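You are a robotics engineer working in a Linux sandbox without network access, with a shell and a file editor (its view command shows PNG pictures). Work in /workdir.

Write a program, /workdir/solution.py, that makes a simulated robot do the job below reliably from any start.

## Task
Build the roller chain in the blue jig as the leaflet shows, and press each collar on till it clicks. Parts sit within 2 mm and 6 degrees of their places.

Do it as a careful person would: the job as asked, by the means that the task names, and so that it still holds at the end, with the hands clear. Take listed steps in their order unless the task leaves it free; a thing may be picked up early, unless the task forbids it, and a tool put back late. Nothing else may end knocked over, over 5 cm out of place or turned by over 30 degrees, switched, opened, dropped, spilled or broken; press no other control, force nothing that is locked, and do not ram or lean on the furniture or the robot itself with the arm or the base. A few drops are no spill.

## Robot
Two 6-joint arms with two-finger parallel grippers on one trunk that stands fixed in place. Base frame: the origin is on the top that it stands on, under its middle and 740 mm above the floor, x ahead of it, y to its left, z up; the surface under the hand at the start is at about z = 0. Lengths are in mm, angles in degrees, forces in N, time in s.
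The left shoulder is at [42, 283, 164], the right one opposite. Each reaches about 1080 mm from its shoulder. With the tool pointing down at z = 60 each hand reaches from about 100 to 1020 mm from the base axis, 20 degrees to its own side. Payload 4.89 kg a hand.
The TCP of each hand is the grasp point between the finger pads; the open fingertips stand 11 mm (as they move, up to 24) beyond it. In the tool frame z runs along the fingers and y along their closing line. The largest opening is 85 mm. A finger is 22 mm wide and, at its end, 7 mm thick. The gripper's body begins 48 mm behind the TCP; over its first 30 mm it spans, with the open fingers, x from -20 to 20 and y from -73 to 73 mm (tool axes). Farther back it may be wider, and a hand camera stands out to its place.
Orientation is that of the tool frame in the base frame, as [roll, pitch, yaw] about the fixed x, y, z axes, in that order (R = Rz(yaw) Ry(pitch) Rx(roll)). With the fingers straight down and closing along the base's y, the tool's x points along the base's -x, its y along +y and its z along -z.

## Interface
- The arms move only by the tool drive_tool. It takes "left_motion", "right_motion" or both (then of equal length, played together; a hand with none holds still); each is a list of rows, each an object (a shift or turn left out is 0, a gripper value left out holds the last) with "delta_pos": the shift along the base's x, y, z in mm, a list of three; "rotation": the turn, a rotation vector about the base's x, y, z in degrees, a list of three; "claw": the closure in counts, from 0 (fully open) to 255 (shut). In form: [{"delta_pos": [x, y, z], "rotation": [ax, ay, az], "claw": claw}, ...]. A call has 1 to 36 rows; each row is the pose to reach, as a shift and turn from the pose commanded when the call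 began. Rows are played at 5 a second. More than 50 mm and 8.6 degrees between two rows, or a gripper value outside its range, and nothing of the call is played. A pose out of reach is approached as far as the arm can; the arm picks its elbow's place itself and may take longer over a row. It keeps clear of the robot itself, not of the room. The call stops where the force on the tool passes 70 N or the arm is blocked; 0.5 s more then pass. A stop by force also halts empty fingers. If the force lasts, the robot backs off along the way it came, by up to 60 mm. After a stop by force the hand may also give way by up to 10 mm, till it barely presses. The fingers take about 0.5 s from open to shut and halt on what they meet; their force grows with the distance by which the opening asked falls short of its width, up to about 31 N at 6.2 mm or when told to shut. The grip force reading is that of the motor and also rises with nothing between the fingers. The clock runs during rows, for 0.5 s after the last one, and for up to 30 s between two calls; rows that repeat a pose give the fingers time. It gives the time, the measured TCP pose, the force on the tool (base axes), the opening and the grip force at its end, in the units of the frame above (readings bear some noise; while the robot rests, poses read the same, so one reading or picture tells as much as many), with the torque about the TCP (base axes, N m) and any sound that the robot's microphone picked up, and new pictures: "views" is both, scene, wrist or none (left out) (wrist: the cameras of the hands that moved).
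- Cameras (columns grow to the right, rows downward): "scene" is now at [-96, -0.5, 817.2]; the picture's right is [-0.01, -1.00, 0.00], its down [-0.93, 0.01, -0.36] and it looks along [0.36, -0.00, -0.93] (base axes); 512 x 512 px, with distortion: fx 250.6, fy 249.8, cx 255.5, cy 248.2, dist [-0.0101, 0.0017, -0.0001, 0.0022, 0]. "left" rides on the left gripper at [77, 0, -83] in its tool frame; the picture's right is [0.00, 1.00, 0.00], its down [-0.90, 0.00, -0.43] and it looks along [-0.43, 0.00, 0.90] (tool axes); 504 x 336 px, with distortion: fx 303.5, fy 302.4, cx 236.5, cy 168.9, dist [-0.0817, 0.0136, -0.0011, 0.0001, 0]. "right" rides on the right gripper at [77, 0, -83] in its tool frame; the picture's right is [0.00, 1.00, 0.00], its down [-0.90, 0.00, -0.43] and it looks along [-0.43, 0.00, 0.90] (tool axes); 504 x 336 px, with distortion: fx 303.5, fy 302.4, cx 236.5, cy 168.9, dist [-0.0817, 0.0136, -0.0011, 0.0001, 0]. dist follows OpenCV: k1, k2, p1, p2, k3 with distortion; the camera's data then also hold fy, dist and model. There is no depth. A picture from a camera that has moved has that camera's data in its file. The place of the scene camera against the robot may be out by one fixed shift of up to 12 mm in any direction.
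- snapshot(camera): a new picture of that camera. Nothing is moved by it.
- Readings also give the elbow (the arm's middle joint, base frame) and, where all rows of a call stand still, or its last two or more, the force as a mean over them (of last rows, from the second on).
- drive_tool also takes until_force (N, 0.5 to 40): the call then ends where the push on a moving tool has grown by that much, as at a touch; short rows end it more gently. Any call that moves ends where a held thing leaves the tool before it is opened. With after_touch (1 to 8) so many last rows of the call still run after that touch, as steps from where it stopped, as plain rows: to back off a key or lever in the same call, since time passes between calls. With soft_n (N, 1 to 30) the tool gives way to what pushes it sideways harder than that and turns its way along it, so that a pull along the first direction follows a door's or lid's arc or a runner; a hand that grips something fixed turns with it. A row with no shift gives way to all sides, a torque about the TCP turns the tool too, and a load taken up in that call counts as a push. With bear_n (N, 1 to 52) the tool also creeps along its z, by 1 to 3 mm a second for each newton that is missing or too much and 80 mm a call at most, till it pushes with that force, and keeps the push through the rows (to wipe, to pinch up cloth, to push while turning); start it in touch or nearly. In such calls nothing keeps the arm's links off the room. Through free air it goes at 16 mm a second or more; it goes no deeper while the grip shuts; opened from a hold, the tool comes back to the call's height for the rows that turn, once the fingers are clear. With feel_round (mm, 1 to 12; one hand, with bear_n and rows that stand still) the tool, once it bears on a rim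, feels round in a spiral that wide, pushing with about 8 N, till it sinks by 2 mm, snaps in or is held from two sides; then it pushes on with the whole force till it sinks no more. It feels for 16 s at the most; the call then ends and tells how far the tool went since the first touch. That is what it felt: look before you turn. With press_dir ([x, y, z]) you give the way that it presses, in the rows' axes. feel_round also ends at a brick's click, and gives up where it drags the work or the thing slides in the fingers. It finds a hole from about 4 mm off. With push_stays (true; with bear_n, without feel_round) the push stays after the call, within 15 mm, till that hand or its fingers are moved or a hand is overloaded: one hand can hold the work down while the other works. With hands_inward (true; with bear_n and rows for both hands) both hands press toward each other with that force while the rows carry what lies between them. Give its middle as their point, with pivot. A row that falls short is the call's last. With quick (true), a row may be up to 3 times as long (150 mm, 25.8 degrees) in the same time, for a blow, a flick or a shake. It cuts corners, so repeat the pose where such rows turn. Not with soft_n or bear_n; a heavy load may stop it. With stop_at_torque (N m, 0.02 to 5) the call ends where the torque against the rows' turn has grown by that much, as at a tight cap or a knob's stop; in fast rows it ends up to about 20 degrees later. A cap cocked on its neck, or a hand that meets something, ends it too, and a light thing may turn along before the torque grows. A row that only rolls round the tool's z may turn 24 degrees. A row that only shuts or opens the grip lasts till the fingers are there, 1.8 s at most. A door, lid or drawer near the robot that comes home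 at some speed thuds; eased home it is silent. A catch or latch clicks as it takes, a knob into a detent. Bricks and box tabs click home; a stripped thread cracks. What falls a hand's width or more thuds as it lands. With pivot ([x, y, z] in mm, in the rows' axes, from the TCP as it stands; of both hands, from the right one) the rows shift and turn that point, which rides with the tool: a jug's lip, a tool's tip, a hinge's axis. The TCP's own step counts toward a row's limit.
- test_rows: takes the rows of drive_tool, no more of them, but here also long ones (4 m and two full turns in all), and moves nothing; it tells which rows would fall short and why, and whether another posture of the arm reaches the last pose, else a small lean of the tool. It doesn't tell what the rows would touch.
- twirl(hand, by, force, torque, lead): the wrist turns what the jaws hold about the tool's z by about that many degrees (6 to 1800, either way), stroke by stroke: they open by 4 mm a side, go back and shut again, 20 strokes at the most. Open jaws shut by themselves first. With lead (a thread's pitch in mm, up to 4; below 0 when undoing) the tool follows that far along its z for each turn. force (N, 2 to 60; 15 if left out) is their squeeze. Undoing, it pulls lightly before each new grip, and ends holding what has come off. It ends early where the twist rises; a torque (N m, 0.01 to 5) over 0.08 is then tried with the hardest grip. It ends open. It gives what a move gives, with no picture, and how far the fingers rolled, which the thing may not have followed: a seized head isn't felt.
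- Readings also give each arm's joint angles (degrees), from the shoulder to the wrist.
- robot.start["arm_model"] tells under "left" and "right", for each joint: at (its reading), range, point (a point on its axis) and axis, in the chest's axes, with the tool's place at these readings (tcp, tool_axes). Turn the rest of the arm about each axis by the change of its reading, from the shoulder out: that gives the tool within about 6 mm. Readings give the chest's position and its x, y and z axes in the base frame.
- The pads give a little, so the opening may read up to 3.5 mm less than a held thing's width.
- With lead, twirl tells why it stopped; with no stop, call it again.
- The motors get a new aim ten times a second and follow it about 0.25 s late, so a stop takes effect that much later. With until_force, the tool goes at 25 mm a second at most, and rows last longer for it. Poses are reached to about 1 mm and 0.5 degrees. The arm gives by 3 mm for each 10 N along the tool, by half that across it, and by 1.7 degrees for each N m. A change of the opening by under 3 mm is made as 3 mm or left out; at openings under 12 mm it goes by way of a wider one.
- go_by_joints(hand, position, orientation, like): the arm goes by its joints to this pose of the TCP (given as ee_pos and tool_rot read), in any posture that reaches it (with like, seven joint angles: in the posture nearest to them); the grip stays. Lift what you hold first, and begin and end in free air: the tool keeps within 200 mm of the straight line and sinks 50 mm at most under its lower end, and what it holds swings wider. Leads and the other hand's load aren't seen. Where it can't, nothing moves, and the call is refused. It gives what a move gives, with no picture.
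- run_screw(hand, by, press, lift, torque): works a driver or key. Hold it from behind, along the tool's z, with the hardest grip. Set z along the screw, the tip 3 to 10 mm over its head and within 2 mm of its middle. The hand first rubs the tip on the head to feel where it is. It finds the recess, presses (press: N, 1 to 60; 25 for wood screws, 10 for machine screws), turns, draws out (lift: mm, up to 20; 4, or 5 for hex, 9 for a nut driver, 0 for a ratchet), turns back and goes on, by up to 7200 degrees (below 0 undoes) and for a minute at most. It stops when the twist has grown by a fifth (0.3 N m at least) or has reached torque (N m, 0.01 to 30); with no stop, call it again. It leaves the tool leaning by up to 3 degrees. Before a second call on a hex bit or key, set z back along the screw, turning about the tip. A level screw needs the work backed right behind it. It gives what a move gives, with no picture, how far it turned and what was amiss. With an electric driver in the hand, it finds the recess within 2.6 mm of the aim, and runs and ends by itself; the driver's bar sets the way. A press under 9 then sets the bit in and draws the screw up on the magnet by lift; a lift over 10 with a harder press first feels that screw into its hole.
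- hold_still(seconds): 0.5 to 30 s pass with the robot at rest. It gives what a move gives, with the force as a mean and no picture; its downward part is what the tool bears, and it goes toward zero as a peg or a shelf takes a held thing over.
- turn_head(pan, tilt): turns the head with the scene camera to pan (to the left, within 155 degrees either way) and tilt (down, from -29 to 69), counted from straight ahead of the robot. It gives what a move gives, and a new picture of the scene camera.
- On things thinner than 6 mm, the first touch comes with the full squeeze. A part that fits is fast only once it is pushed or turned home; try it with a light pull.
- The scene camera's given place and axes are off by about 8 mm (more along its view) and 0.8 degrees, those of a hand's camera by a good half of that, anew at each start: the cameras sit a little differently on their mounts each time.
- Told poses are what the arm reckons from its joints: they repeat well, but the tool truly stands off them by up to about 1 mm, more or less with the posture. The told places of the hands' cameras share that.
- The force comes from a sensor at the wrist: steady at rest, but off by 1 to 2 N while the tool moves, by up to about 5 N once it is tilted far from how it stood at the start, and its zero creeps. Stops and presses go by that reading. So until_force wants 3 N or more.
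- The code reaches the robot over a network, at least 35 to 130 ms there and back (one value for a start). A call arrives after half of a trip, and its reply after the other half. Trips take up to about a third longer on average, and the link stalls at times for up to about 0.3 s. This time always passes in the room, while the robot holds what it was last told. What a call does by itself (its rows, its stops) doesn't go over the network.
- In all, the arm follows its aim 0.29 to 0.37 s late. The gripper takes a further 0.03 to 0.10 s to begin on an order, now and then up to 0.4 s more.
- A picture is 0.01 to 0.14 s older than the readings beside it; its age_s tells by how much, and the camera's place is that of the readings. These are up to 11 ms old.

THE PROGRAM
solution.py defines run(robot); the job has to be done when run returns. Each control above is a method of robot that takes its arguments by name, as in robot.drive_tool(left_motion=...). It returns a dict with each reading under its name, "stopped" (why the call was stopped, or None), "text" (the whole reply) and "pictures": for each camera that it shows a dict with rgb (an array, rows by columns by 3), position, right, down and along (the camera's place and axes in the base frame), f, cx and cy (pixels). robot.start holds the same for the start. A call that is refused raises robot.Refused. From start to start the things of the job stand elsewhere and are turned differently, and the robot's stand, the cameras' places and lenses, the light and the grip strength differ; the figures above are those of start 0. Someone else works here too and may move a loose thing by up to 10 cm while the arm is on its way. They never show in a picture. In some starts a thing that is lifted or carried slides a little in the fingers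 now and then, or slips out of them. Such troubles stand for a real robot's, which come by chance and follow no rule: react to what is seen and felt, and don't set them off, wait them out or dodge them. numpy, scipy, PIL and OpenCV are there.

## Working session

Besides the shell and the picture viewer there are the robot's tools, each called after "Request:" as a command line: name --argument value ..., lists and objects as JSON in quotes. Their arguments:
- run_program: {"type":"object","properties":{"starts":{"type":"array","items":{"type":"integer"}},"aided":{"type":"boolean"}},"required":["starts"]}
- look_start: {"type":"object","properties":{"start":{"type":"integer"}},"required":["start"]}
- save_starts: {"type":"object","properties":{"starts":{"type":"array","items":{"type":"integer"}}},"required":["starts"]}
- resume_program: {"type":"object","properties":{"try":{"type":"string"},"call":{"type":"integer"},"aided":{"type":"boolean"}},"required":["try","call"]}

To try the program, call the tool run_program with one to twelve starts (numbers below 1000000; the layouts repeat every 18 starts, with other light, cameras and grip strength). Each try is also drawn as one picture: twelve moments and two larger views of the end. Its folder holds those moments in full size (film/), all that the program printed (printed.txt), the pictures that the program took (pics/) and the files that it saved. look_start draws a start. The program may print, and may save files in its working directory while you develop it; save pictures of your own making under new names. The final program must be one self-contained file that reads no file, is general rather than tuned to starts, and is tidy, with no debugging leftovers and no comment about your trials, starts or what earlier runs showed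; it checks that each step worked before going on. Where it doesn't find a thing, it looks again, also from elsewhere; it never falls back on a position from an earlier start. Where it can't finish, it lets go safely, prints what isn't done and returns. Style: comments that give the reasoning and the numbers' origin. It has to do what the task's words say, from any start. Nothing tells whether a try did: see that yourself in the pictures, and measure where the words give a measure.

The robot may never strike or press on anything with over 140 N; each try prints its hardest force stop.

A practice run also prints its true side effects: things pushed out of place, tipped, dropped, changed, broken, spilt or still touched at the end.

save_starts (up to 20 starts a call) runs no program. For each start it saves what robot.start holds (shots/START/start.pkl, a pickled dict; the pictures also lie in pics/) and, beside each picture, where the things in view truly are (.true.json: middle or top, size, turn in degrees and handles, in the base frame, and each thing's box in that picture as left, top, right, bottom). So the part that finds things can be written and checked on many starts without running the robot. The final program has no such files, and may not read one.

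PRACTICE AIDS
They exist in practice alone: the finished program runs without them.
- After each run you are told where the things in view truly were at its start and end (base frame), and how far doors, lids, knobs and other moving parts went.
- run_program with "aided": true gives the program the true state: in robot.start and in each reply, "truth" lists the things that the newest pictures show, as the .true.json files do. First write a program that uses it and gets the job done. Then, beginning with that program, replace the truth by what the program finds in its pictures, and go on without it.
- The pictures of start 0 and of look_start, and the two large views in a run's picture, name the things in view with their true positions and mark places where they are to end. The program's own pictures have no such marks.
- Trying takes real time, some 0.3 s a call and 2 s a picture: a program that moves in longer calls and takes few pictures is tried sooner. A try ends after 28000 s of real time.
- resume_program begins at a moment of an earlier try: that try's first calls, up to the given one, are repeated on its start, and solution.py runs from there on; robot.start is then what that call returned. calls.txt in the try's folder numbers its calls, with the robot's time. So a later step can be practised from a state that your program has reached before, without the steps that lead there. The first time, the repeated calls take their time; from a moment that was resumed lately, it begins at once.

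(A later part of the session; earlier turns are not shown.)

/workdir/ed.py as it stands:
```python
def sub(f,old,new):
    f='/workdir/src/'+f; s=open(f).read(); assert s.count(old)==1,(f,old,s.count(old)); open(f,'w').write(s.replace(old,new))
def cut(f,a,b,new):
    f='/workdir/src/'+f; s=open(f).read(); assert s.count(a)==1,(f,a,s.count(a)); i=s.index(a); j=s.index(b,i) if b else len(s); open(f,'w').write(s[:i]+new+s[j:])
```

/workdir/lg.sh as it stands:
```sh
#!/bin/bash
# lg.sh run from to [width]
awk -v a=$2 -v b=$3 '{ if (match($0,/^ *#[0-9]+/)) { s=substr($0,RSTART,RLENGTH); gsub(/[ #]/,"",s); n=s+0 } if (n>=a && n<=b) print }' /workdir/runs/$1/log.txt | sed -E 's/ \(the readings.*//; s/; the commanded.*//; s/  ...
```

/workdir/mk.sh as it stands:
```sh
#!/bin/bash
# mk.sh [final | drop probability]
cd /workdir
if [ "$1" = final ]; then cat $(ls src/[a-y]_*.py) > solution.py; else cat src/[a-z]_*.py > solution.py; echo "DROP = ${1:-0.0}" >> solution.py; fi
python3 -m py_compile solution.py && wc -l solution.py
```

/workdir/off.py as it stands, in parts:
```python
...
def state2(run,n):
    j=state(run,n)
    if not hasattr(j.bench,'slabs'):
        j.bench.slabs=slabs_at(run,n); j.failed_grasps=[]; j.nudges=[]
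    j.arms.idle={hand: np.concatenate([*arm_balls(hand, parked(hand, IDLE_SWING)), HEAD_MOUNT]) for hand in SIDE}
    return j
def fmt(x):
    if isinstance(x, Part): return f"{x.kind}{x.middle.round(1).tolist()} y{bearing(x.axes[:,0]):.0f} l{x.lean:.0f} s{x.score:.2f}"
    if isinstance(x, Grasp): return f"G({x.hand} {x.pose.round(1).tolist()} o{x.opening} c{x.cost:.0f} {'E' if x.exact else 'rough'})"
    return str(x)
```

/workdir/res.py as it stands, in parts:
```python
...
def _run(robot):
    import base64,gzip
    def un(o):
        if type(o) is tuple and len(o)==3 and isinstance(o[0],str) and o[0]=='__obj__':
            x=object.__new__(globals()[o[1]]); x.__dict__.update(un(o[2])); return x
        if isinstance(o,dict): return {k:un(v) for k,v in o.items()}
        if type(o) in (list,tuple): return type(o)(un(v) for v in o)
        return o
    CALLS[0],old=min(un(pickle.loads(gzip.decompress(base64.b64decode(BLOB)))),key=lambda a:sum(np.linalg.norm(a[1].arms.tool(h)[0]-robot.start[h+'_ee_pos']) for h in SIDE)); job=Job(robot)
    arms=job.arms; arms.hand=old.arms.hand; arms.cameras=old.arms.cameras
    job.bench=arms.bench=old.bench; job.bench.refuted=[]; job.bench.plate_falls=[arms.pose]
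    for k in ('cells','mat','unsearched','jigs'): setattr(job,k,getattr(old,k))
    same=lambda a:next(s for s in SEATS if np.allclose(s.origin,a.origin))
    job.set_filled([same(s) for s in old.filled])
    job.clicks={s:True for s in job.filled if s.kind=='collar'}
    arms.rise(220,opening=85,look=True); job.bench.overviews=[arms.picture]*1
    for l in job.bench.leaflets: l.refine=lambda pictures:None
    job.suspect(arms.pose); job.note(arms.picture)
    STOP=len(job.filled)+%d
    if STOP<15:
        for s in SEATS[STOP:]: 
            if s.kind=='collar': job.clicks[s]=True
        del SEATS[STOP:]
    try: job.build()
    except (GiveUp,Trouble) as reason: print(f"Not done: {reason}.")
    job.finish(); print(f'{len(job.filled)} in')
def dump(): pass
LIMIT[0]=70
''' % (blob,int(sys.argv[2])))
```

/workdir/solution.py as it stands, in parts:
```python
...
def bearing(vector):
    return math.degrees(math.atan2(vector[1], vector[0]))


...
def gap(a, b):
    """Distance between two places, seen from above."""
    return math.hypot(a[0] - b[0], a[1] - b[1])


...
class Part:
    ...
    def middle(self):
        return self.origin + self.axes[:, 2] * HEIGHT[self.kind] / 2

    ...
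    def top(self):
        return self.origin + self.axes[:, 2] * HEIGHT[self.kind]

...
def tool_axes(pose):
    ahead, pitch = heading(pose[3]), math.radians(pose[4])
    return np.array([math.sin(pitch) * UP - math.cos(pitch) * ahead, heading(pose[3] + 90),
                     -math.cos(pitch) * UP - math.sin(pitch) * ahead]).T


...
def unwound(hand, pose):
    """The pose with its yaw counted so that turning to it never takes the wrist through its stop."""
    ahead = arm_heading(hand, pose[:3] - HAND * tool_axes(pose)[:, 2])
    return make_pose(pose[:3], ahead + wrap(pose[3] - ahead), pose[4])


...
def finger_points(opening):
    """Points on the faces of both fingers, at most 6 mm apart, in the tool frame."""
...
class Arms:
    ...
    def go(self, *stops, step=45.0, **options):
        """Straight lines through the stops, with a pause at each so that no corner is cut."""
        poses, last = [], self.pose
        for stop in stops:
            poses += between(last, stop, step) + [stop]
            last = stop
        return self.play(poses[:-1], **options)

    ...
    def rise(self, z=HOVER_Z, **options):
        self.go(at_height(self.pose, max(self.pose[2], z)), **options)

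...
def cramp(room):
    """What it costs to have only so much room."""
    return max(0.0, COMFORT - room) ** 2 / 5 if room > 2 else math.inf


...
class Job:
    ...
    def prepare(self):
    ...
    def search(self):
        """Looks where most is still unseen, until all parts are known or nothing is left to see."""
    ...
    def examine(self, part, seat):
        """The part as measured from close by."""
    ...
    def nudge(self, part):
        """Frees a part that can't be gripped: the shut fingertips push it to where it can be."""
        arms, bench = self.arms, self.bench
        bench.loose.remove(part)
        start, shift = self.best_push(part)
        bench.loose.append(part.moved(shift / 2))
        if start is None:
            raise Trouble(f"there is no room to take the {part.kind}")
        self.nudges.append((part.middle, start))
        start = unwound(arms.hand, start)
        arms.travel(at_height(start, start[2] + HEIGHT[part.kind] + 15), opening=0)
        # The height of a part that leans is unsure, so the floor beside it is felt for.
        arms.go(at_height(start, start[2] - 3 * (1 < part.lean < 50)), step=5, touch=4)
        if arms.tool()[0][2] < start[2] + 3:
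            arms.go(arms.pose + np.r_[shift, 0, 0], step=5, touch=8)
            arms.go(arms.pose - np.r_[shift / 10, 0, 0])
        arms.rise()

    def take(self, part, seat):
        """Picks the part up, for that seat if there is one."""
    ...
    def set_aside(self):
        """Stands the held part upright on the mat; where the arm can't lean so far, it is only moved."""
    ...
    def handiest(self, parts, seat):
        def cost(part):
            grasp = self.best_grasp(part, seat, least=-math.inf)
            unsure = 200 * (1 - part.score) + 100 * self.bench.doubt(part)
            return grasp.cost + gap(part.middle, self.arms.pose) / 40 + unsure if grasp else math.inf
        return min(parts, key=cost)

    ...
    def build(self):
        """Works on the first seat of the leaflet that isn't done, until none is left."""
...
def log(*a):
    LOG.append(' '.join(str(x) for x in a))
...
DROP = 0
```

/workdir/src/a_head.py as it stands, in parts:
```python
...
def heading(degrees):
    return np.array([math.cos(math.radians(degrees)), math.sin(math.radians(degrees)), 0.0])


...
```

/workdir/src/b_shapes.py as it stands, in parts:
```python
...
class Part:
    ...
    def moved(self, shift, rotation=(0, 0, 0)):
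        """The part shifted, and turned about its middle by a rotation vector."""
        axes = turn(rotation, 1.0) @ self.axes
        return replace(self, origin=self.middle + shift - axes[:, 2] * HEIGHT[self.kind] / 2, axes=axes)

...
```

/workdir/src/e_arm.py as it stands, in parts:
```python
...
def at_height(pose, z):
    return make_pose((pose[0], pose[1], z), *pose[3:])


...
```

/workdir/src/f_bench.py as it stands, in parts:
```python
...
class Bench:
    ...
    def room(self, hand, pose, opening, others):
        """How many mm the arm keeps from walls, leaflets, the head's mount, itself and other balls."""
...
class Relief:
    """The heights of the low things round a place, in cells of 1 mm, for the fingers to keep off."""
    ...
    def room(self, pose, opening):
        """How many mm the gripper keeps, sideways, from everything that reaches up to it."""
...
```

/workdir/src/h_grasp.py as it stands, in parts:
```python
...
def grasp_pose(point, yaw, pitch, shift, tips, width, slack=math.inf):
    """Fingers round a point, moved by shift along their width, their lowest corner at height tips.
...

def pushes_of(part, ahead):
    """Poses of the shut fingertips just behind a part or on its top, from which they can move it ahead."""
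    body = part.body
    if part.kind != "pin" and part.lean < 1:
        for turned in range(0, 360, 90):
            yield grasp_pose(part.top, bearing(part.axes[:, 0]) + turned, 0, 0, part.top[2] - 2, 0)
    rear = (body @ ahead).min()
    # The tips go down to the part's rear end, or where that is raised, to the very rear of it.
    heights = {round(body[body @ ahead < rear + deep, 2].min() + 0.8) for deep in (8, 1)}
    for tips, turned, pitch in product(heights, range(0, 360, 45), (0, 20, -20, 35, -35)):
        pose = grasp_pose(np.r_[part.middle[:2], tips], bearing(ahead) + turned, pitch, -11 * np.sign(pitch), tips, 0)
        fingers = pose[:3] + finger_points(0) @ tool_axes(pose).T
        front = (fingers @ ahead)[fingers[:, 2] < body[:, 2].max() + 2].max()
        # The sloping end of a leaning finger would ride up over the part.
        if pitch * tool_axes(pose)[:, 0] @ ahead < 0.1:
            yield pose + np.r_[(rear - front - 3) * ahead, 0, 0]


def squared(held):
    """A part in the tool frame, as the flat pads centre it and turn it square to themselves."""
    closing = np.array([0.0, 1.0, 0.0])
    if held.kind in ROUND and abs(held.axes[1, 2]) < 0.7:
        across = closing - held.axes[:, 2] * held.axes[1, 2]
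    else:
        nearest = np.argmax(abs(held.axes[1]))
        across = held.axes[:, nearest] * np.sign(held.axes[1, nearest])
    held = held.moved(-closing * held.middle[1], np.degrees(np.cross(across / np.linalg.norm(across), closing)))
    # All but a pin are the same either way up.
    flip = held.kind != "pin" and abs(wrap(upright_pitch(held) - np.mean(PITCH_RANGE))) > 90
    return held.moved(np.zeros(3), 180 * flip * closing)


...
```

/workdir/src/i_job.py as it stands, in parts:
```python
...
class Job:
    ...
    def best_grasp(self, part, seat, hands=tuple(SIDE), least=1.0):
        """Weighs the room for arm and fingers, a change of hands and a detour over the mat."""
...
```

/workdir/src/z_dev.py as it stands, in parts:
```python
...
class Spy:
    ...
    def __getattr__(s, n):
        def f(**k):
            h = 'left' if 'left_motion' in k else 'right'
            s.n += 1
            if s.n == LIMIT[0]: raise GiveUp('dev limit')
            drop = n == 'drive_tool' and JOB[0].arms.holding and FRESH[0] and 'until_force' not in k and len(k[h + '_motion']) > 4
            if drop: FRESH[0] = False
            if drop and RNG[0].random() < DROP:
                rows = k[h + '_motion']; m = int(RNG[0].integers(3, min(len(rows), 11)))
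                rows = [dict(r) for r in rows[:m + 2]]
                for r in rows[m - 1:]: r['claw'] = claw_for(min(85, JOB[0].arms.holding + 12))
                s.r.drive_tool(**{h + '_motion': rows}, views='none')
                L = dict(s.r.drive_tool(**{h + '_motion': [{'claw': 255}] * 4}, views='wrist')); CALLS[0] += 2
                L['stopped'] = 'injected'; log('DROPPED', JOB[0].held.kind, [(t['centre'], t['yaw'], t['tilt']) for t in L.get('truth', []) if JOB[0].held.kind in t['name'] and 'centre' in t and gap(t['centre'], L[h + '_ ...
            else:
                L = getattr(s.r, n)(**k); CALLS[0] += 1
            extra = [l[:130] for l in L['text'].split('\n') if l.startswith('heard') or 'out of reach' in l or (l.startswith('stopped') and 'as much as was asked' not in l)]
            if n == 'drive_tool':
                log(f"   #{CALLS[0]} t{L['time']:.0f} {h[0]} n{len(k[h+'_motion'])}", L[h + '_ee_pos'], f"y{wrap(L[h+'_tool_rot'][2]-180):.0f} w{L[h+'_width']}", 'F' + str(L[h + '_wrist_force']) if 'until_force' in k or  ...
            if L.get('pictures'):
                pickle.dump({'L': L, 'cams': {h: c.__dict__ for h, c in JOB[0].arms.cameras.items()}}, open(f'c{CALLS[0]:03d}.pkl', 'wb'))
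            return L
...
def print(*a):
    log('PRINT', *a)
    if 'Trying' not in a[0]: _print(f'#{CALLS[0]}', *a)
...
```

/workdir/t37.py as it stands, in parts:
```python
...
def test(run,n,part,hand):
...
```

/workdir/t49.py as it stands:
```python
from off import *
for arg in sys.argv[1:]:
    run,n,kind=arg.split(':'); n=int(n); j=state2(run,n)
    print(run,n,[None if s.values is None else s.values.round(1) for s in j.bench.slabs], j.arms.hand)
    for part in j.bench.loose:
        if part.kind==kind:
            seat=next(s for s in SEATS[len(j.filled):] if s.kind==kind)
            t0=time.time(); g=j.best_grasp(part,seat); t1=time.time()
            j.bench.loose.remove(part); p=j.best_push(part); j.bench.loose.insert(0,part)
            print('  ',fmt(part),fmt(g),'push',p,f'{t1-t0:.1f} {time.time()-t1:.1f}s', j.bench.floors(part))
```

```bash
cd /workdir && cat > t51.py <<'EOF'
from off import *
j=state2('032_start130',181); part=[p for p in j.bench.loose if p.kind=='plate'][0]; j.bench.loose.remove(part)
relief=Relief(j.bench,part.middle,part,by_feel=False)
for s in list(pushes_of(part,heading(180)))[:4]: print(s,relief.room(s,0),[j.arms.room('left',at_height(s,z)) for z in (s[2],90)])
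for shift in ((-.5,-18,0),(-18,0,0),(-30,0,0),(-15,25,0),(0,30,0),(0,48,0),(-25,40,0)):
    print(shift,fmt(j.best_grasp(part.moved(np.array(shift,float)),None)))
EOF
python3 t51.py
```

```text
[ 121.84 -288.48   26.6   -87.6     0.  ] 3.0 [-25.41750789659666, -23.410356796784356]
[ 121.84 -288.48   26.6     2.4     0.  ] 3.0 [-20.210384065438802, -22.35242979739141]
[ 121.84 -288.48   26.6    92.4     0.  ] 3.0 [-37.06645941169502, -34.4353222590897]
[ 121.84 -288.48   26.6   182.4     0.  ] 3.0 [-20.21038406543883, -22.352429797391423]
(-0.5, -18, 0) None
(-18, 0, 0) G(left [102.7, -261.7, 25.8, -87.6, -25.0] o33.0 c80 rough)
(-30, 0, 0) G(left [90.7, -261.7, 25.8, -87.6, -25.0] o33.0 c58 rough)
(-15, 25, 0) G(left [105.9, -240.0, 25.4, -87.6, -15.0] o33.0 c54 rough)
(0, 30, 0) G(left [120.8, -233.5, 23.4, -87.6, -0.0] o33.0 c56 rough)
(0, 48, 0) G(left [120.8, -215.5, 23.4, -87.6, -0.0] o33.0 c33 rough)
(-25, 40, 0) G(left [95.8, -223.5, 23.4, -87.6, -0.0] o33.0 c33 rough)
```

```bash
cd /workdir && cat > e.py <<'EOF'
from ed import *
cut('h_grasp.py','def pushes_of','def squared','''def pushes_of(part, ahead):
    """Poses of the shut fingertips on a part's top or just behind it, from which they can move it ahead."""
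    def tips_at(z):
        return grasp_pose(np.r_[part.middle[:2], z], bearing(ahead) + turned, pitch, -11 * np.sign(pitch), z, 0)

    body = part.body
    rear = (body @ ahead).min()
    # The tips go down to the part's rear end, or where that is raised, to the very rear of it.
    heights = {round(body[body @ ahead < rear + deep, 2].min() + 0.8) for deep in (8, 1)}
    for turned, pitch in product(range(0, 360, 45), (0, 20, -20, 35, -35)):
        if part.kind != "pin" and part.lean < 1:
            yield tips_at(part.top[2] - 2)
        for pose in map(tips_at, heights):
            fingers = pose[:3] + finger_points(0) @ tool_axes(pose).T
            front = (fingers @ ahead)[fingers[:, 2] < body[:, 2].max() + 2].max()
            # The sloping end of a leaning finger would ride up over the part.
            if pitch * tool_axes(pose)[:, 0] @ ahead < 0.1:
                yield pose + np.r_[(rear - front - 3) * ahead, 0, 0]


''')
EOF
python3 e.py; python3 t49.py 032_start130:181:plate; python3 res.py 0 1 032_start130:176;  sed -i 's/^LIMIT\[0\]=70/LIMIT[0]=45/' solution.py
```

```text
032_start130 181 [array([ 224. , -290.7,  178.4]), array([314.3, 205.3,   0.1])] left
   plate[121.8, -288.5, 2.1] y-88 l0 s0.90 None push (array([ 126.  , -285.84,   28.51,  392.4 ,   35.  ]), array([-25.72,  40.53,   0.  ])) 0.1 3.6s {0.0, np.float64(8.0), 42.0, np.float64(16.0)}
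2108 solution.py
```

Request:
resume_program --try "032_start130" --call 176 --aided true

```text
start 130: the program ran to its end; ended at 620 s after 50 calls; force stops 0; side effects: none; picture: runs/036_start130/film.png
truly, at the start (base frame, mm): chain pin middle [345.0, 269.0, 22.0], turned -55.0 degrees; chain pin middle [156.0, 258.0, 22.0], turned 76.0 degrees; outer plate middle [202.0, -290.0, 18.0], turned -92.0 degrees; chain pin middle [481.0, 217.0, 22.0], turned -33.0 degrees; outer plate middle [246.0, -291.0, 18.0], turned -92.0 degrees; outer plate middle [290.0, -292.0, 18.0], turned -92.0 degrees; roller link middle [97.0, -109.0, 10.0], turned 96.0 degrees; roller link middle [370.0, -39.0, 10.0], turned 175.0 degrees; roller link middle [467.0, -382.0, 10.0], turned -70.0 degrees; leaflet middle [572.0, -95.0, 133.0], turned -100.0 degrees; leaflet middle [628.0, 520.0, 133.0], turned -90.0 degrees; sanding pad middle [375.0, 385.0, 13.0]; white pin board middle [315.0, 205.0, 9.0], turned -90.0 degrees
truly, at the end (base frame, mm): outer plate middle [37.0, 140.0, 2.0], turned -93.0 degrees; outer plate middle [265.0, -90.0, 40.0], turned -90.0 degrees; outer plate middle [265.0, 10.0, 16.0], turned -90.0 degrees; outer plate middle [265.0, -90.0, 16.0], turned -90.0 degrees; roller link middle [265.0, -40.0, 28.0], turned 90.0 degrees; roller link middle [265.0, -140.0, 28.0], turned 90.0 degrees; roller link middle [265.0, 60.0, 28.0], turned -90.0 degrees; collar middle [202.0, 170.0, 5.0], turned -153.0 degrees; collar middle [174.0, -89.0, 5.0], turned -38.0 degrees; collar middle [211.0, 115.0, 5.0], turned -18.0 degrees; collar middle [130.0, -11.0, 5.0], turned 152.0 degrees
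#220 Not done: dev limit.
#226 10 in
time 619.6 calls 226
```

```bash
cd /workdir && d=$(ls -d runs/*_start130 | tail -1); cat $d/log.txt | cut -c1-200 | head -60
```

```text
   #177 t478 l n5 [237.0, -65.3, 220.4] y-91 w85.2   PIC
#177 handiest ((plate[216.1, -124.5, 2.2] y-90 l0 s0.99), plate[50.0, 0.0, 40.4] y0 l0 s1.00) -> plate[216.1, -124.5, 2.2] y-90 l0 s0.99
   #178 t483 l n4 [215.9, -124.6, 190.4] y-91 w30.8   PIC
#178 look_at (plate[216.1, -124.5, 2.2] y-90 l0 s0.99, G(left [216.1, -124.5, 23.8, -90.4, -0.0] o31 c45 E), 190) -> (pic, plate[215.8, -124.3, 2.2] y-90 l0 s1.00)
   #179 t488 l n5 [215.5, -124.2, 90.5] y-91 w30.8   PIC
#179 look_at (plate[215.8, -124.3, 2.2] y-90 l0 s1.00, G(left [215.8, -124.3, 23.8, -90.4, -0.0] o31 c45 E), 90.00) -> (pic, plate[216.2, -123.8, 2.2] y-90 l0 s0.97)
#179 measure  -> plate[216.1, -123.9, 2.1] y-90 l0 s0.97
   #180 t495 l n17 [215.6, -124.2, 33.5] y-0 w85.2   
   #181 t496 l n6 [215.7, -124.0, 14.5] y-0 w85.2 F[0.0, 0.0, -0.1]  
   #182 t498 l n4 [215.6, -123.9, 15.5] y-0 w74.0   
#182 take (plate[216.1, -124.5, 2.2] y-90 l0 s0.99, plate[50.0, 0.0, 40.4] y0 l0 s1.00) -> plate[-0.5, 0.0, 13.4] y-90 l180 s0.97 G(left [216.1, -123.9, 14.1, -0.4, -0.0] o85 c103 rough)
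   #183 t502 l n13 [115.2, -164.0, 29.6] y-0 w74.0   
   #184 t504 l n11 [115.6, -164.2, 15.2] y-0 w74.0 F[0.1, 0.3, 0.2] TOUCH 
   #185 t505 l n4 [115.6, -164.2, 15.2] y-0 w85.2   
   #186 t507 l n4 [115.3, -164.2, 90.1] y-0 w85.2   
#186 set_aside () -> None
#186 handiest ((plate[116.1, -164.2, 2.2] y-90 l0 s1.00), plate[50.0, 0.0, 40.4] y0 l0 s1.00) -> plate[116.1, -164.2, 2.2] y-90 l0 s1.00
   #187 t510 l n14 [115.8, -164.2, 190.4] y-91 w31.2   PIC
#187 look_at (plate[116.1, -164.2, 2.2] y-90 l0 s1.00, G(left [116.1, -164.2, 23.8, -90.5, 0.0] o31 c3 E), 190) -> (pic, plate[115.7, -164.5, 2.2] y-90 l0 s0.99)
   #188 t515 l n5 [115.3, -164.4, 90.2] y-91 w31.2   PIC
#188 look_at (plate[115.7, -164.5, 2.2] y-90 l0 s0.99, G(left [115.7, -164.5, 23.8, -90.4, -0.0] o31 c0 E), 90.00) -> (pic, plate[115.8, -164.2, 2.2] y-90 l0 s0.94)
#188 measure  -> plate[115.8, -164.3, 2.1] y-90 l0 s0.93
   #189 t520 l n4 [115.7, -163.8, 43.5] y-91 w31.2   
   #190 t522 l n6 [115.7, -164.1, 24.0] y-91 w31.2 F[0.6, -0.1, -0.5]  
   #191 t524 l n4 [115.7, -164.1, 24.0] y-91 w0.0   
   #192 t526 l n4 [115.7, -164.1, 24.0] y-91 w30.8   
#192 take (plate[116.1, -164.2, 2.2] y-90 l0 s1.00, plate[50.0, 0.0, 40.4] y0 l0 s1.00) RAISED Trouble('the fingers closed to 0 mm, not 18')
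PRINT Trying again, as the fingers closed to 0 mm, not 18.
   #193 t527 l n4 [115.6, -164.4, 90.0] y-91 w30.8   
#193 handiest ((plate[115.8, -164.3, 2.1] y-90 l0 s0.93), plate[50.0, 0.0, 40.4] y0 l0 s1.00) -> plate[115.8, -164.3, 2.1] y-90 l0 s0.93
   #194 t532 l n20 [115.6, -163.6, 172.9] y60 w30.8   
   #195 t534 l n6 [115.2, -164.0, 189.9] y90 w30.8   PIC
#195 look_at (plate[115.8, -164.3, 2.1] y-90 l0 s0.93, G(left [115.8, -164.3, 23.8, 89.6, 0.0] o31 c6 E), 190) -> (pic, None)
#195 take (plate[115.8, -164.3, 2.1] y-90 l0 s0.93, plate[50.0, 0.0, 40.4] y0 l0 s1.00) RAISED Trouble("the plate isn't where it was")
PRINT Trying again, as the plate isn't where it was.
   #196 t538 l n3 [115.2, -164.0, 189.9] y90 w30.8   
#196 handiest ((plate[163.2, -184.9, 2.2] y-94 l0 s1.00), plate[50.0, 0.0, 40.4] y0 l0 s1.00) -> plate[163.2, -184.9, 2.2] y-94 l0 s1.00
   #197 t540 l n4 [163.2, -185.1, 189.9] y86 w30.8   PIC
#197 look_at (plate[163.2, -184.9, 2.2] y-94 l0 s1.00, G(left [163.2, -184.9, 23.8, 85.9, -0.0] o31 c0 E), 190) -> (pic, plate[163.0, -184.9, 2.2] y86 l0 s1.00)
   #198 t545 l n5 [163.1, -185.1, 90.0] y86 w30.8   PIC
#198 look_at (plate[163.0, -184.9, 2.2] y86 l0 s1.00, G(left [163.0, -184.9, 23.8, 85.9, -0.0] o31 c0 E), 90.00) -> (pic, plate[163.2, -185.5, 2.2] y86 l0 s1.00)
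#198 measure  -> plate[163.1, -185.3, 2.2] y86 l0 s0.99
   #199 t549 l n4 [163.2, -185.2, 43.6] y86 w30.8   
   #200 t551 l n6 [163.2, -185.4, 24.4] y86 w30.8 F[0.3, -0.6, -0.2]  
   #201 t553 l n4 [163.1, -185.3, 24.5] y86 w18.5   
#201 take (plate[163.2, -184.9, 2.2] y-94 l0 s1.00, plate[50.0, 0.0, 40.4] y0 l0 s1.00) -> plate[-0.0, 0.0, 22.3] y-180 l180 s0.99 G(left [163.1, -185.3, 23.8, 86.0, -0.0] o31 c0 E)
   #202 t556 l n12 [264.0, 8.0, 92.8] y90 w0.0  TOUCH PIC stopped in row 11 (left hand): the held thing left the tool; the commanded pose is now the measured one
   #203 t557 l n3 [264.0, 8.1, 92.7] y90 w0.0   
   #204 t558 l n3 [265.5, 10.1, 90.3] y90 w30.8   PIC
#204 sits (plate[50.0, 0.0, 40.4] y0 l0 s1.00) -> False
#204 insert (plate[50.0, 0.0, 40.4] y0 l0 s1.00) RAISED Slipped("the plate isn't on its seat")
PRINT Trying again, as the plate isn't on its seat.
   #205 t560 l n3 [265.5, 10.1, 90.4] y90 w30.8   
   #206 t561 l n5 [259.9, -19.6, 219.9] y90 w85.2   PIC
#206 check_pins () -> None
#206 handiest ((plate[209.3, -41.9, 2.2] y87 l0 s1.00), plate[50.0, 0.0, 40.4] y0 l0 s1.00) -> plate[209.3, -41.9, 2.2] y87 l0 s1.00
   #207 t566 l n4 [209.5, -41.4, 189.7] y87 w31.2   PIC
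#207 look_at (plate[209.3, -41.9, 2.2] y87 l0 s1.00, G(left [209.3, -41.9, 23.8, 87.3, -0.0] o31 c45 E), 190) -> (pic, plate[209.6, -42.3, 2.2] y87 l0 s1.00)
   #208 t571 l n5 [210.0, -42.0, 90.0] y87 w31.2   PIC
#208 look_at (plate[209.6, -42.3, 2.2] y87 l0 s1.00, G(left [209.6, -42.3, 23.8, 87.3, -0.0] o31 c45 E), 90.00) -> (pic, plate[209.5, -42.6, 2.2] y-93 l0 s0.98)
```

```bash
cd /workdir && ./lg.sh 032_start130 168 178 220; head -3 runs/033_start130/log.txt | cut -c1-200; sed -n '172,178p' runs/033_start130/calls.txt; sed -n '172,178p' runs/036_start130/calls.txt; sed -n '172,178p' runs/032_start130/calls.txt
```

```text
   #168 t455 l n3 [265.2, -89.1, 89.8] y90 w31.2
   #169 t456 l n3 [265.2, -89.2, 89.8] y90 w31.2   PIC
#169 sits (plate[-50, 0, 40.4] y0 s1.00) -> True
#169 insert (plate[-50, 0, 40.4] y0 s1.00) -> None
#169 handiest ((plate[157.8, -288.2, 18.2] y-92 s1.00), plate[50, 0, 40.4] y0 s1.00) -> plate[157.8, -288.2, 18.2] y-92 s1.00
   #170 t461 l n20 [175.7, -255.2, 173.5] y-61 w31.2
   #171 t463 l n6 [157.8, -287.9, 189.9] y-92 w31.2   PIC
#171 look_at (plate[157.8, -288.2, 18.2] y-92 s1.00, G(left [157.8, -288.2, 39.8, -91.6, 0] o31 c79 E), 190) -> (pic, plate[158, -288.7, 18.2] y-92 s0.97)
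   #172 t466 l n5 [157.6, -268.4, 90] y-92 w31.2   PIC
#172 look_at (plate[158, -288.7, 18.2] y-92 s0.97, G(left [158, -288.7, 39.8, -91.7, -0] o31 c75 E), 90.00) -> (pic, plate[158.1, -288.3, 18.2] y88 s0.94)
#172 measure  -> plate[158.1, -288.5, 18.2] y88 s0.92
   #173 t470 l n5 [157.8, -288.4, 59.3] y-92 w31.2
   #174 t472 l n6 [157.7, -288.1, 39.9] y-92 w31.2 F[0, 0, -0.4]
   #175 t473 l n4 [157.7, -288.1, 40.1] y-92 w18.5
#175 take (plate[157.8, -288.2, 18.2] y-92 s1.00, plate[50, 0, 40.4] y0 s1.00) -> plate[-0.4, 0, 21.9] y0 l180 s0.92 G(left [158.1, -288.5, 39.8, 268.3, -0] o31 c73 E)
   #176 t475 l n15 [168.6, -259, 91.8] y-92 w0.0  TOUCH PIC stopped in row 5 (left hand): the held thing left the tool
#176 insert (plate[50, 0, 40.4] y0 s1.00) RAISED Slipped('the part slipped out of the fingers')
PRINT Trying again, as the part slipped out of the fingers.
   #177 t476 l n3 [168.6, -258.9, 91.8] y-92 w0.0
   #178 t478 l n6 [189.9, -211.8, 220.2] y-90 w85.2   PIC
#178 handiest ((plate[122, -288.9, 2.2] y-88 s0.94), plate[50, 0, 40.4] y0 s1.00) -> plate[122, -288.9, 2.2] y-88 s0.94
   #177 t476 l n5 [168.6, -259.0, 220.2] y-92 w85.2   PIC
#177 handiest ((plate[122.0, -289.1, 2.2] y-88 l0 s0.97), plate[50.0, 0.0, 40.4] y0 l0 s1.00) -> plate[122.0, -289.1, 2.2] y-88 l0 s0.97
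   #178 t482 l n4 [122.2, -288.9, 189.9] y-88 w32.8   PIC
172 466.2 s drive_tool
173 469.8 s drive_tool
174 471.6 s drive_tool
175 473.3 s drive_tool
176 474.7 s drive_tool
177 476.4 s drive_tool
178 482.0 s drive_tool
172 466.2 s drive_tool
173 469.8 s drive_tool
174 471.6 s drive_tool
175 473.3 s drive_tool
176 476.0 s drive_tool
177 477.7 s drive_tool
178 482.6 s drive_tool
172 466.2 s drive_tool
173 469.8 s drive_tool
174 471.6 s drive_tool
175 473.3 s drive_tool
176 474.7 s drive_tool
177 476.0 s drive_tool
178 478.0 s drive_tool
```

```bash
cd /workdir && python3 res.py 0 1 032_start130:176 && python3 - <<'EOF'
s=open('solution.py').read()
s=s.replace("    try: job.build()\n","""    def test():
        for kind,pitch,way in (('plate',0,180),('plate',35,200),('plate',-35,150),('collar',0,180),('collar',35,90)):
            part=min((p for p in job.bench.loose if p.kind==kind),key=lambda p:gap(p.middle,(170,-110)))
            part=job.examine(part,None)
            start=unwound(arms.hand,grasp_pose(part.top,-90,pitch,-11*np.sign(pitch),part.top[2]-2,0)); shift=30*heading(way)
            job.best_push=lambda part:(start,shift)
            job.nudge(part)
            new=job.examine(job.bench.loose[-1],None); log('DRAG',kind,pitch,shift.round(),(new.middle-part.middle).round(1))
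    try: test()
""").replace("LIMIT[0]=70","LIMIT[0]=70")
open('solution.py','w').write(s)
EOF
```

```text
2108 solution.py
```

Request:
resume_program --try "032_start130" --call 176 --aided true

```text
start 130: the program ran to its end; ended at 479 s after 1 calls; force stops 0; side effects: none; picture: runs/037_start130/film.png
truly, at the start (base frame, mm): chain pin middle [345.0, 269.0, 22.0], turned -55.0 degrees; chain pin middle [156.0, 258.0, 22.0], turned 76.0 degrees; outer plate middle [202.0, -290.0, 18.0], turned -92.0 degrees; chain pin middle [481.0, 217.0, 22.0], turned -33.0 degrees; outer plate middle [246.0, -291.0, 18.0], turned -92.0 degrees; outer plate middle [290.0, -292.0, 18.0], turned -92.0 degrees; roller link middle [97.0, -109.0, 10.0], turned 96.0 degrees; roller link middle [370.0, -39.0, 10.0], turned 175.0 degrees; roller link middle [467.0, -382.0, 10.0], turned -70.0 degrees; leaflet middle [572.0, -95.0, 133.0], turned -100.0 degrees; leaflet middle [628.0, 520.0, 133.0], turned -90.0 degrees; sanding pad middle [375.0, 385.0, 13.0]; white pin board middle [315.0, 205.0, 9.0], turned -90.0 degrees
truly, at the end (base frame, mm): chain pin middle [265.0, 35.0, 32.0], turned -56.0 degrees; outer plate middle [265.0, 10.0, 40.0], turned -90.0 degrees; chain pin middle [265.0, -15.0, 32.0], turned 61.0 degrees; outer plate middle [265.0, -90.0, 40.0], turned -90.0 degrees; chain pin middle [265.0, -65.0, 32.0], turned -33.0 degrees; outer plate middle [265.0, 10.0, 16.0], turned -90.0 degrees; chain pin middle [265.0, -115.0, 32.0], turned -77.0 degrees; outer plate middle [265.0, -90.0, 16.0], turned -90.0 degrees; roller link middle [265.0, -40.0, 28.0], turned 90.0 degrees; roller link middle [265.0, -140.0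, 28.0], turned 90.0 degrees; roller link middle [265.0, 60.0, 28.0], turned -90.0 degrees; collar middle [202.0, 170.0, 5.0], turned -153.0 degrees; collar middle [174.0, -89.0, 5.0], turned -38.0 degrees; collar middle [211.0, 115.0, 5.0], turned -18.0 degrees; collar middle [130.0, -11.0, 5.0], turned 152.0 degrees; white pin board middle [315.0, 205.0, 9.0], turned -90.0 degrees
Traceback (most recent call last):
  File "solution.py", line 2102, in run
    try: _run(Spy(robot))
         ~~~~^^^^^^^^^^^^
  File "solution.py", line 2142, in _run
    try: test()
         ~~~~^^
  File "solution.py", line 2136, in test
    part=min((p for p in job.bench.loose if p.kind==kind),key=lambda p:gap(p.middle,(170,-110)))
ValueError: min() iterable argument is empty

time 478.7 calls 177
```

```bash
cd /workdir && d=$(ls -d runs/*_start130 | tail -1); cat $d/log.txt | grep -v 'look_at\|PIC' | cut -c1-150 | head -60
```

```text
Traceback (most recent call last):
  File "solution.py", line 2102, in run
    try: _run(Spy(robot))
         ~~~~^^^^^^^^^^^^
  File "solution.py", line 2142, in _run
    try: test()
         ~~~~^^
  File "solution.py", line 2136, in test
    part=min((p for p in job.bench.loose if p.kind==kind),key=lambda p:gap(p.middle,(170,-110)))
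ValueError: min() iterable argument is empty
```

```bash
cd /workdir && ./mk.sh && cat >> solution.py <<'EOF'
def _run(robot):
    job=Job(robot); job.prepare(); arms=job.arms; job.search()
    job.take(job.handiest([p for p in job.bench.loose if p.kind=='plate'],None),None); job.set_aside()
    for kind,pitch,way in (('plate',0,180),('plate',35,200),('plate',-35,90),('collar',0,180),('collar',35,90),('link',0,180),('link',35,90)):
        try:
            part=min((p for p in job.bench.loose if p.kind==kind),key=lambda p:gap(p.middle,(170,-60))+100*p.floor)
            part=job.examine(part,None)
            start=min((unwound(arms.hand,grasp_pose(part.top,y,pitch,-11*np.sign(pitch),part.top[2]-2,0)) for y in (0,90,180,270)),key=lambda p:cramp(arms.room(arms.hand,p))); shift=30*heading(way)
            job.best_push=lambda part:(start,shift)
            job.nudge(part)
            new=job.examine(job.bench.loose[-1],None); log('DRAG',kind,pitch,shift.round(),(new.middle-part.middle).round(1))
        except Trouble as t: log('DRAG trouble',t); arms.rise()
EOF
```

```text
2108 solution.py
```

Request:
run_program --starts '[130]' --aided true

```text
start 130: the program ran to its end; ended at 386 s after 103 calls; force stops 0; side effects: none; picture: runs/038_start130/film.png
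truly, at the start (base frame, mm): chain pin middle [345.0, 269.0, 22.0], turned -55.0 degrees; chain pin middle [156.0, 258.0, 22.0], turned 76.0 degrees; outer plate middle [202.0, -290.0, 18.0], turned -92.0 degrees; chain pin middle [481.0, 217.0, 22.0], turned -33.0 degrees; outer plate middle [246.0, -291.0, 18.0], turned -92.0 degrees; outer plate middle [290.0, -292.0, 18.0], turned -92.0 degrees; roller link middle [97.0, -109.0, 10.0], turned 96.0 degrees; roller link middle [370.0, -39.0, 10.0], turned 175.0 degrees; roller link middle [467.0, -382.0, 10.0], turned -70.0 degrees; leaflet middle [572.0, -95.0, 133.0], turned -100.0 degrees; leaflet middle [628.0, 520.0, 133.0], turned -90.0 degrees; sanding pad middle [375.0, 385.0, 13.0]; white pin board middle [315.0, 205.0, 9.0], turned -90.0 degrees
truly, at the end (base frame, mm): outer plate middle [158.0, -289.0, 18.0], turned -92.0 degrees; chain pin middle [156.0, 258.0, 22.0], turned 76.0 degrees; outer plate middle [202.0, -290.0, 18.0], turned -92.0 degrees; chain pin middle [481.0, 217.0, 22.0], turned -33.0 degrees; outer plate middle [246.0, -291.0, 18.0], turned -92.0 degrees; chain pin middle [350.0, 45.0, 22.0], turned -75.0 degrees; outer plate middle [372.0, -196.0, 2.0], turned -92.0 degrees; roller link middle [97.0, -109.0, 10.0], turned 96.0 degrees; roller link middle [370.0, -39.0, 10.0], turned 175.0 degrees; roller link middle [467.0, -382.0, 10.0], turned -70.0 degrees; collar middle [202.0, 170.0, 5.0], turned -153.0 degrees; collar middle [174.0, -88.0, 5.0], turned -38.0 degrees; plate rest middle [224.0, -291.0, 8.0], turned -92.0 degrees; white pin board middle [315.0, 205.0, 9.0], turned -90.0 degrees
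time 385.5 calls 103
```

```bash
cd /workdir && d=$(ls -d runs/*_start130 | tail -1); grep -B12 DRAG $d/log.txt | grep 'DRAG\|F\[' | cut -c1-150 | head -60
```

```text
   #39 t175 r n6 [372.3, -196.5, 27.9] y0 w0.0 F[0.6, 0.0, 0.4] TOUCH 
   #40 t178 r n8 [341.8, -196.4, 27.6] y0 w0.0 F[0.7, 0.1, 0.2]  
DRAG plate 0 [-30.   0.   0.] [ 0.4  0.1 -0. ]
   #48 t204 r n6 [372.8, -191.9, 29.5] y90 w0.0 F[0.7, -1.7, 0.0] TOUCH 
   #49 t207 r n9 [344.3, -202.4, 29.3] y90 w0.0 F[1.1, -1.3, -0.9]  
DRAG plate 35 [-28. -10.   0.] [-0.  0. -0.]
   #58 t237 r n6 [372.9, -192.2, 29.7] y-90 w0.0 F[-0.3, -1.9, 2.6]  
   #59 t239 r n8 [372.6, -187.5, 29.5] y-90 w0.0 F[0.4, -0.8, 0.1] TOUCH 
DRAG plate -35 [ 0. 30.  0.] [ 0.1  0.1 -0. ]
   #70 t278 l n7 [174.3, -88.5, 32.8] y0 w0.0 F[0.4, 0.3, 0.1] TOUCH 
   #71 t280 l n8 [144.0, -88.6, 32.7] y0 w0.0 F[0.6, 0.3, -0.3]  
DRAG collar 0 [-30.   0.   0.] [0.3 0.  0. ]
   #79 t306 l n7 [177.1, -88.7, 34.7] y-0 w0.0 F[1.1, 0.6, 1.3] TOUCH 
   #80 t308 l n8 [176.9, -59.0, 34.6] y-0 w0.0 F[1.4, 0.4, 0.0]  
DRAG collar 35 [ 0. 30.  0.] [-0.2  1.1 -0. ]
   #88 t338 l n10 [97.2, -108.6, 43.8] y0 w0.0 F[0.3, -0.1, 1.1] TOUCH 
   #89 t340 l n8 [67.3, -108.9, 43.8] y0 w0.0 F[0.7, 0.1, -0.5]  
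DRAG link 0 [-30.   0.   0.] [ 0.1 -0.1  0. ]
   #98 t373 l n10 [101.0, -109.1, 45.9] y0 w0.0 F[1.0, 0.4, 1.1] TOUCH 
   #99 t375 l n8 [101.2, -79.2, 45.8] y0 w0.0 F[1.4, 0.3, -0.1]  
DRAG link 35 [ 0. 30.  0.] [-0.  -0.1 -0. ]
```

```bash
cd /workdir && python3 - <<'EOF'
s=open('solution.py').read()
s=s.replace("            arms.go(arms.pose + np.r_[shift, 0, 0], step=5, touch=8)","            arms.go(arms.pose - np.r_[0,0,1.5,0,0]); log('PRESS',arms.reply[arms.hand+'_wrist_force']); arms.go(arms.pose + np.r_[shift, 0, 0], step=5, touch=15)")
s=s.replace(",('link',0,180),('link',35,90))",",('link',35,90))")
open('solution.py','w').write(s)
EOF
```

```text
(no output)
```

Request:
run_program --starts '[130]' --aided true

```text
start 130: the program ran to its end; ended at 344 s after 99 calls; force stops 0; side effects: none; picture: runs/039_start130/film.png
truly, at the start (base frame, mm): chain pin middle [345.0, 269.0, 22.0], turned -55.0 degrees; chain pin middle [156.0, 258.0, 22.0], turned 76.0 degrees; outer plate middle [202.0, -290.0, 18.0], turned -92.0 degrees; chain pin middle [481.0, 217.0, 22.0], turned -33.0 degrees; outer plate middle [246.0, -291.0, 18.0], turned -92.0 degrees; outer plate middle [290.0, -292.0, 18.0], turned -92.0 degrees; roller link middle [97.0, -109.0, 10.0], turned 96.0 degrees; roller link middle [370.0, -39.0, 10.0], turned 175.0 degrees; roller link middle [467.0, -382.0, 10.0], turned -70.0 degrees; leaflet middle [572.0, -95.0, 133.0], turned -100.0 degrees; leaflet middle [628.0, 520.0, 133.0], turned -90.0 degrees; sanding pad middle [375.0, 385.0, 13.0]; white pin board middle [315.0, 205.0, 9.0], turned -90.0 degrees
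truly, at the end (base frame, mm): outer plate middle [158.0, -289.0, 18.0], turned -92.0 degrees; chain pin middle [156.0, 258.0, 22.0], turned 76.0 degrees; outer plate middle [202.0, -290.0, 18.0], turned -92.0 degrees; chain pin middle [481.0, 217.0, 22.0], turned -33.0 degrees; outer plate middle [246.0, -291.0, 18.0], turned -92.0 degrees; chain pin middle [350.0, 45.0, 22.0], turned -75.0 degrees; outer plate middle [373.0, -196.0, 2.0], turned -92.0 degrees; roller link middle [97.0, -109.0, 10.0], turned 96.0 degrees; roller link middle [370.0, -39.0, 10.0], turned 175.0 degrees; roller link middle [467.0, -382.0, 10.0], turned -70.0 degrees; collar middle [202.0, 170.0, 5.0], turned -153.0 degrees; collar middle [173.0, -75.0, 8.0], turned 6.0 degrees; plate rest middle [224.0, -291.0, 8.0], turned -92.0 degrees; white pin board middle [315.0, 205.0, 9.0], turned -90.0 degrees
time 344.4 calls 99
```

```bash
cd /workdir && d=$(ls -d runs/*_start130 | tail -1); grep -B14 DRAG $d/log.txt | grep 'DRAG\|F\[\|PRESS' | cut -c1-150 | head -60
```

```text
   #39 t166 r n6 [373.4, -195.9, 27.7] y0 w0.0 F[0.3, 0.0, 0.6] TOUCH 
PRESS [-0.4, -0.2, 3.2]
   #41 t170 r n8 [343.7, -195.6, 25.7] y0 w0.0 F[0.2, 0.1, 0.3]  
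DRAG plate 0 [-30.   0.   0.] [ 0.  -0.1  0. ]
   #49 t196 r n6 [373.5, -192.6, 29.7] y90 w0.0 F[0.9, -1.1, -0.3] TOUCH 
PRESS [0.2, -1.8, 3.0]
   #51 t199 r n9 [345.2, -203.0, 28.0] y90 w0.0 F[0.8, -1.5, -1.3]  
DRAG plate 35 [-28. -10.   0.] [ 0.1 -0.   0. ]
   #60 t228 r n6 [373.5, -192.2, 29.8] y-90 w0.0 F[0.8, -1.2, -0.5] TOUCH 
PRESS [-0.1, -1.9, 2.6]
   #62 t231 r n8 [373.3, -174.9, 29.5] y-90 w0.0 F[0.7, 0.6, 2.7] TOUCH 
DRAG plate -35 [ 0. 30.  0.] [ 0.   0.2 -0. ]
   #73 t270 l n7 [174.7, -88.3, 32.7] y0 w0.0 F[0.3, 0.5, 0.0] TOUCH 
PRESS [-0.1, 0.8, 2.9]
   #75 t274 l n8 [145.0, -89.1, 31.1] y0 w0.0 F[0.4, 0.3, -0.1]  
DRAG collar 0 [-30.   0.   0.] [-0.4 -0.1 -0. ]
   #83 t297 l n7 [177.7, -89.3, 34.7] y-0 w0.0 F[1.3, 0.4, 1.3] TOUCH 
PRESS [0.7, 1.2, 3.3]
   #85 t301 l n8 [177.1, -59.9, 34.4] y-0 w0.0 F[0.5, 1.6, 4.5]  
DRAG collar 35 [ 0. 30.  0.] [-1.6 13.1  3.9]
   #93 t330 l n10 [101.3, -108.8, 45.6] y-0 w0.0 F[0.9, 0.2, 1.2] TOUCH 
PRESS [0.8, 0.9, 3.6]
   #95 t333 l n8 [101.9, -79.2, 45.6] y-0 w0.0 F[1.9, -1.7, 3.5]  
DRAG link 35 [ 0. 30.  0.] [ 0.1 -0.   0. ]
```

```bash
cd /workdir && cat > e.py <<'EOF'
from ed import *
cut('h_grasp.py','def pushes_of','def squared','''def pushes_of(part, ahead):
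    """Poses of the shut fingertips just behind a part, from which they can push it ahead."""
    body = part.body
    rear = (body @ ahead).min()
    end = body[body @ ahead < rear + 3].mean(0)
    # The tips go down to the part's rear end, or where that is raised, to the very rear of it.
    heights = {round(body[body @ ahead < rear + deep, 2].min() + 0.8) for deep in (8, 1)}
    for tips, turned, pitch in product(heights, range(0, 360, 45), (0, 20, -20, 35, -35)):
        pose = grasp_pose(np.r_[end[:2], tips], bearing(ahead) + turned, pitch, -11 * np.sign(pitch), tips, 0)
        fingers = pose[:3] + finger_points(0) @ tool_axes(pose).T
        front = (fingers @ ahead)[fingers[:, 2] < body[:, 2].max() + 2].max()
        # The sloping end of a leaning finger would ride up over the part.
        if pitch * tool_axes(pose)[:, 0] @ ahead < 0.1:
            yield pose + np.r_[(rear - front - 3) * ahead, 0, 0]


''')
EOF
python3 e.py; python3 t49.py 032_start130:181:plate 033_start130:188:plate 033_start130:203:plate; cat > t51.py <<'EOF'
from off import *
j=state2('032_start130',181); part=[p for p in j.bench.loose if p.kind=='plate'][0]; j.bench.loose.remove(part)
relief=Relief(j.bench,part.middle,part,by_feel=False)
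for w in (-88,-118,-148,-178):
  for s in pushes_of(part,heading(w)):
    r=relief.room(s,0); a=min(j.arms.room('left',at_height(s,z)) for z in (s[2],90))
    if r>-2 and a>0: print(w,s,r,a)
for w in (-88,-118,-148,-178):
  for d in (18,30): print(w,d,fmt(j.best_grasp(part.moved(d*heading(w)),None)))
EOF
python3 t51.py
```

```text
032_start130 181 [array([ 224. , -290.7,  178.4]), array([314.3, 205.3,   0.1])] left
   plate[121.8, -288.5, 2.1] y-88 l0 s0.90 None push (array([ 125.8 , -233.65,   27.21,   -1.6 ,   35.  ]), array([ -0.5 , -17.99,   0.  ])) 0.1 1.6s {0.0, np.float64(8.0), 42.0, np.float64(16.0)}
-88 [ 119.81 -237.61   25.3   -88.      0.  ] 2.0 19.11538029394572
-88 [ 119.74 -235.53   25.3   -43.      0.  ] 8.399999618530273 24.430619018131097
-88 [ 118.48 -240.61   27.6   -43.     20.  ] 13.39689826965332 8.45299654088626
-88 [ 123.34 -238.94   27.21  -43.     35.  ] 16.196897506713867 6.692769074972404
-88 [ 119.93 -241.11   25.3     2.      0.  ] 5.0 17.48585098750351
-88 [ 117.91 -241.18   27.6     2.     20.  ] 14.0 28.35857236917937
-88 [ 121.96 -241.04   27.6     2.    -20.  ] 1.0 9.50037120948383
-88 [ 124.6  -233.44   27.21    2.     35.  ] 13.0 47.91986316123902
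-88 [ 114.75 -233.79   27.21    2.    -35.  ] 9.993799209594727 11.538923694619598
-88 [ 119.74 -235.53   25.3    47.      0.  ] 5.393799781799316 7.498834204959962
-88 [ 119.81 -237.61   25.3    92.      0.  ] 2.0 2.340339599452818
-88 [ 119.74 -235.53   25.3   137.      0.  ] 8.399999618530273 24.430619018131097
-88 [ 118.48 -240.61   27.6   137.    -20.  ] 13.39689826965332 8.45299654088626
-88 [ 123.34 -238.94   27.21  137.    -35.  ] 16.196897506713867 6.692769074972404
-88 [ 119.93 -241.11   25.3   182.      0.  ] 5.0 17.48585098750351
-88 [ 121.96 -241.04   27.6   182.     20.  ] 1.0 9.50037120948383
-88 [ 117.91 -241.18   27.6   182.    -20.  ] 14.0 28.35857236917937
-88 [ 114.75 -233.79   27.21  182.     35.  ] 9.993799209594727 11.538923694619598
-88 [ 124.6  -233.44   27.21  182.    -35.  ] 13.0 47.91986316123905
-88 [ 119.74 -235.53   25.3   227.      0.  ] 5.393799781799316 22.116373639960983
-118 [ 130.24 -242.53   27.6   -73.     20.  ] 2.0 0.6450184180079646
-118 [ 129.46 -242.73   27.6   -28.     20.  ] 4.393799781799316 14.485228727306747
-118 [ 139.12 -239.37   27.21  -28.     35.  ] 3.196899890899658 24.064714181714635
-118 [ 129.46 -242.73   27.6   152.    -20.  ] 4.393799781799316 14.485228727306747
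-118 [ 139.12 -239.37   27.21  152.    -35.  ] 3.196899890899658 24.064714181714663
-88 18 None
-88 30 None
-118 18 None
-118 30 None
-148 18 G(left [104.4, -271.6, 25.8, 127.4, 25.0] o50.5 c201 rough)
-148 30 G(left [95.3, -277.6, 25.8, -87.6, -25.0] o33.0 c73 rough)
-178 18 G(left [102.7, -262.3, 25.8, -87.6, -25.0] o33.0 c80 rough)
-178 30 G(left [90.7, -262.7, 25.8, -87.6, -25.0] o33.0 c58 rough)Traceback (most recent call last):
  File "/workdir/t49.py", line 3, in <module>
    run,n,kind=arg.split(':'); n=int(n); j=state2(run,n)
                                           ~~~~~~^^^^^^^
  File "/workdir/off.py", line 130, in state2
    j=state(run,n)
  File "/workdir/off.py", line 44, in state
    j=un(pickle.load(gzip.open(f'/workdir/runs/{run}/s{n:03d}.pkl.gz'))); j.arms.bench=j.bench; return j
                     ~~~~~~~~~^^^^^^^^^^^^^^^^^^^^^^^^^^^^^^^^^^^^^^^^
    binary_file = GzipFile(filename, gz_mode, compresslevel)
    fileobj = self.myfileobj = builtins.open(filename, mode or 'rb')
                               ~~~~~~~~~~~~~^^^^^^^^^^^^^^^^^^^^^^^^
FileNotFoundError: [Errno 2] No such file or directory: '/workdir/runs/033_start130/s188.pkl.gz'
```

```bash
cd /workdir && python3 - <<'EOF'
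s=open('src/z_dev.py').read()
s=s.replace("if drop and RNG[0].random() < DROP:","if drop and RNG[0].random() < DROP * (1 if JOB[0].held.kind == 'plate' else 0.2):")
open('src/z_dev.py','w').write(s)
EOF
./mk.sh 0.35; cat sm.sh ev.sh
```

```text
2104 solution.py
#!/bin/bash
# sm.sh NNN: troubles of each run of a batch
for r in runs/$1_*; do echo "$(basename $r): $(grep -h '^PRINT' $r/log.txt | sed -E 's/PRINT Trying again, as (the )?//; s/PRINT //; s/ parts are in, and/ in,/; s/ collars clicked//' | sort | uniq -c | sed -E 's/^ +//' | tr '\n' ';') aside $(grep -c 'set_aside () -> ' $r/log.txt)"; done
#!/bin/bash
# ev.sh run [from to]: events only
./lg.sh $1 ${2:-0} ${3:-9999} 400 | grep -E "^DROPPED|^PRINT|^#[0-9]+ (take|insert|check_pins|press|set_aside|tip_over)" | grep -v "RAISED" | sed -E 's/^(#[0-9]+) take \(([a-z]+\[[^]]*\] y[-0-9]+( l[0-9]+)?).*G\(([lr])[a-z]+ \[[^,]*,[^,]*,[^,]*, ([^]]*)\] o([0-9.]+) (c[0-9]+ [a-zE]+)\)/\1 take \2 \4 \5 o\6 \7/; s/ insert \(([a-z]+)\[([-0-9]+).*/ IN \1 \2/; s/PRINT Trying again, as /  ! /; s/ \(\) -> None//; s/ press \(.*/ press/' | uniq -c | sed -E 's/^ +1 //'
```

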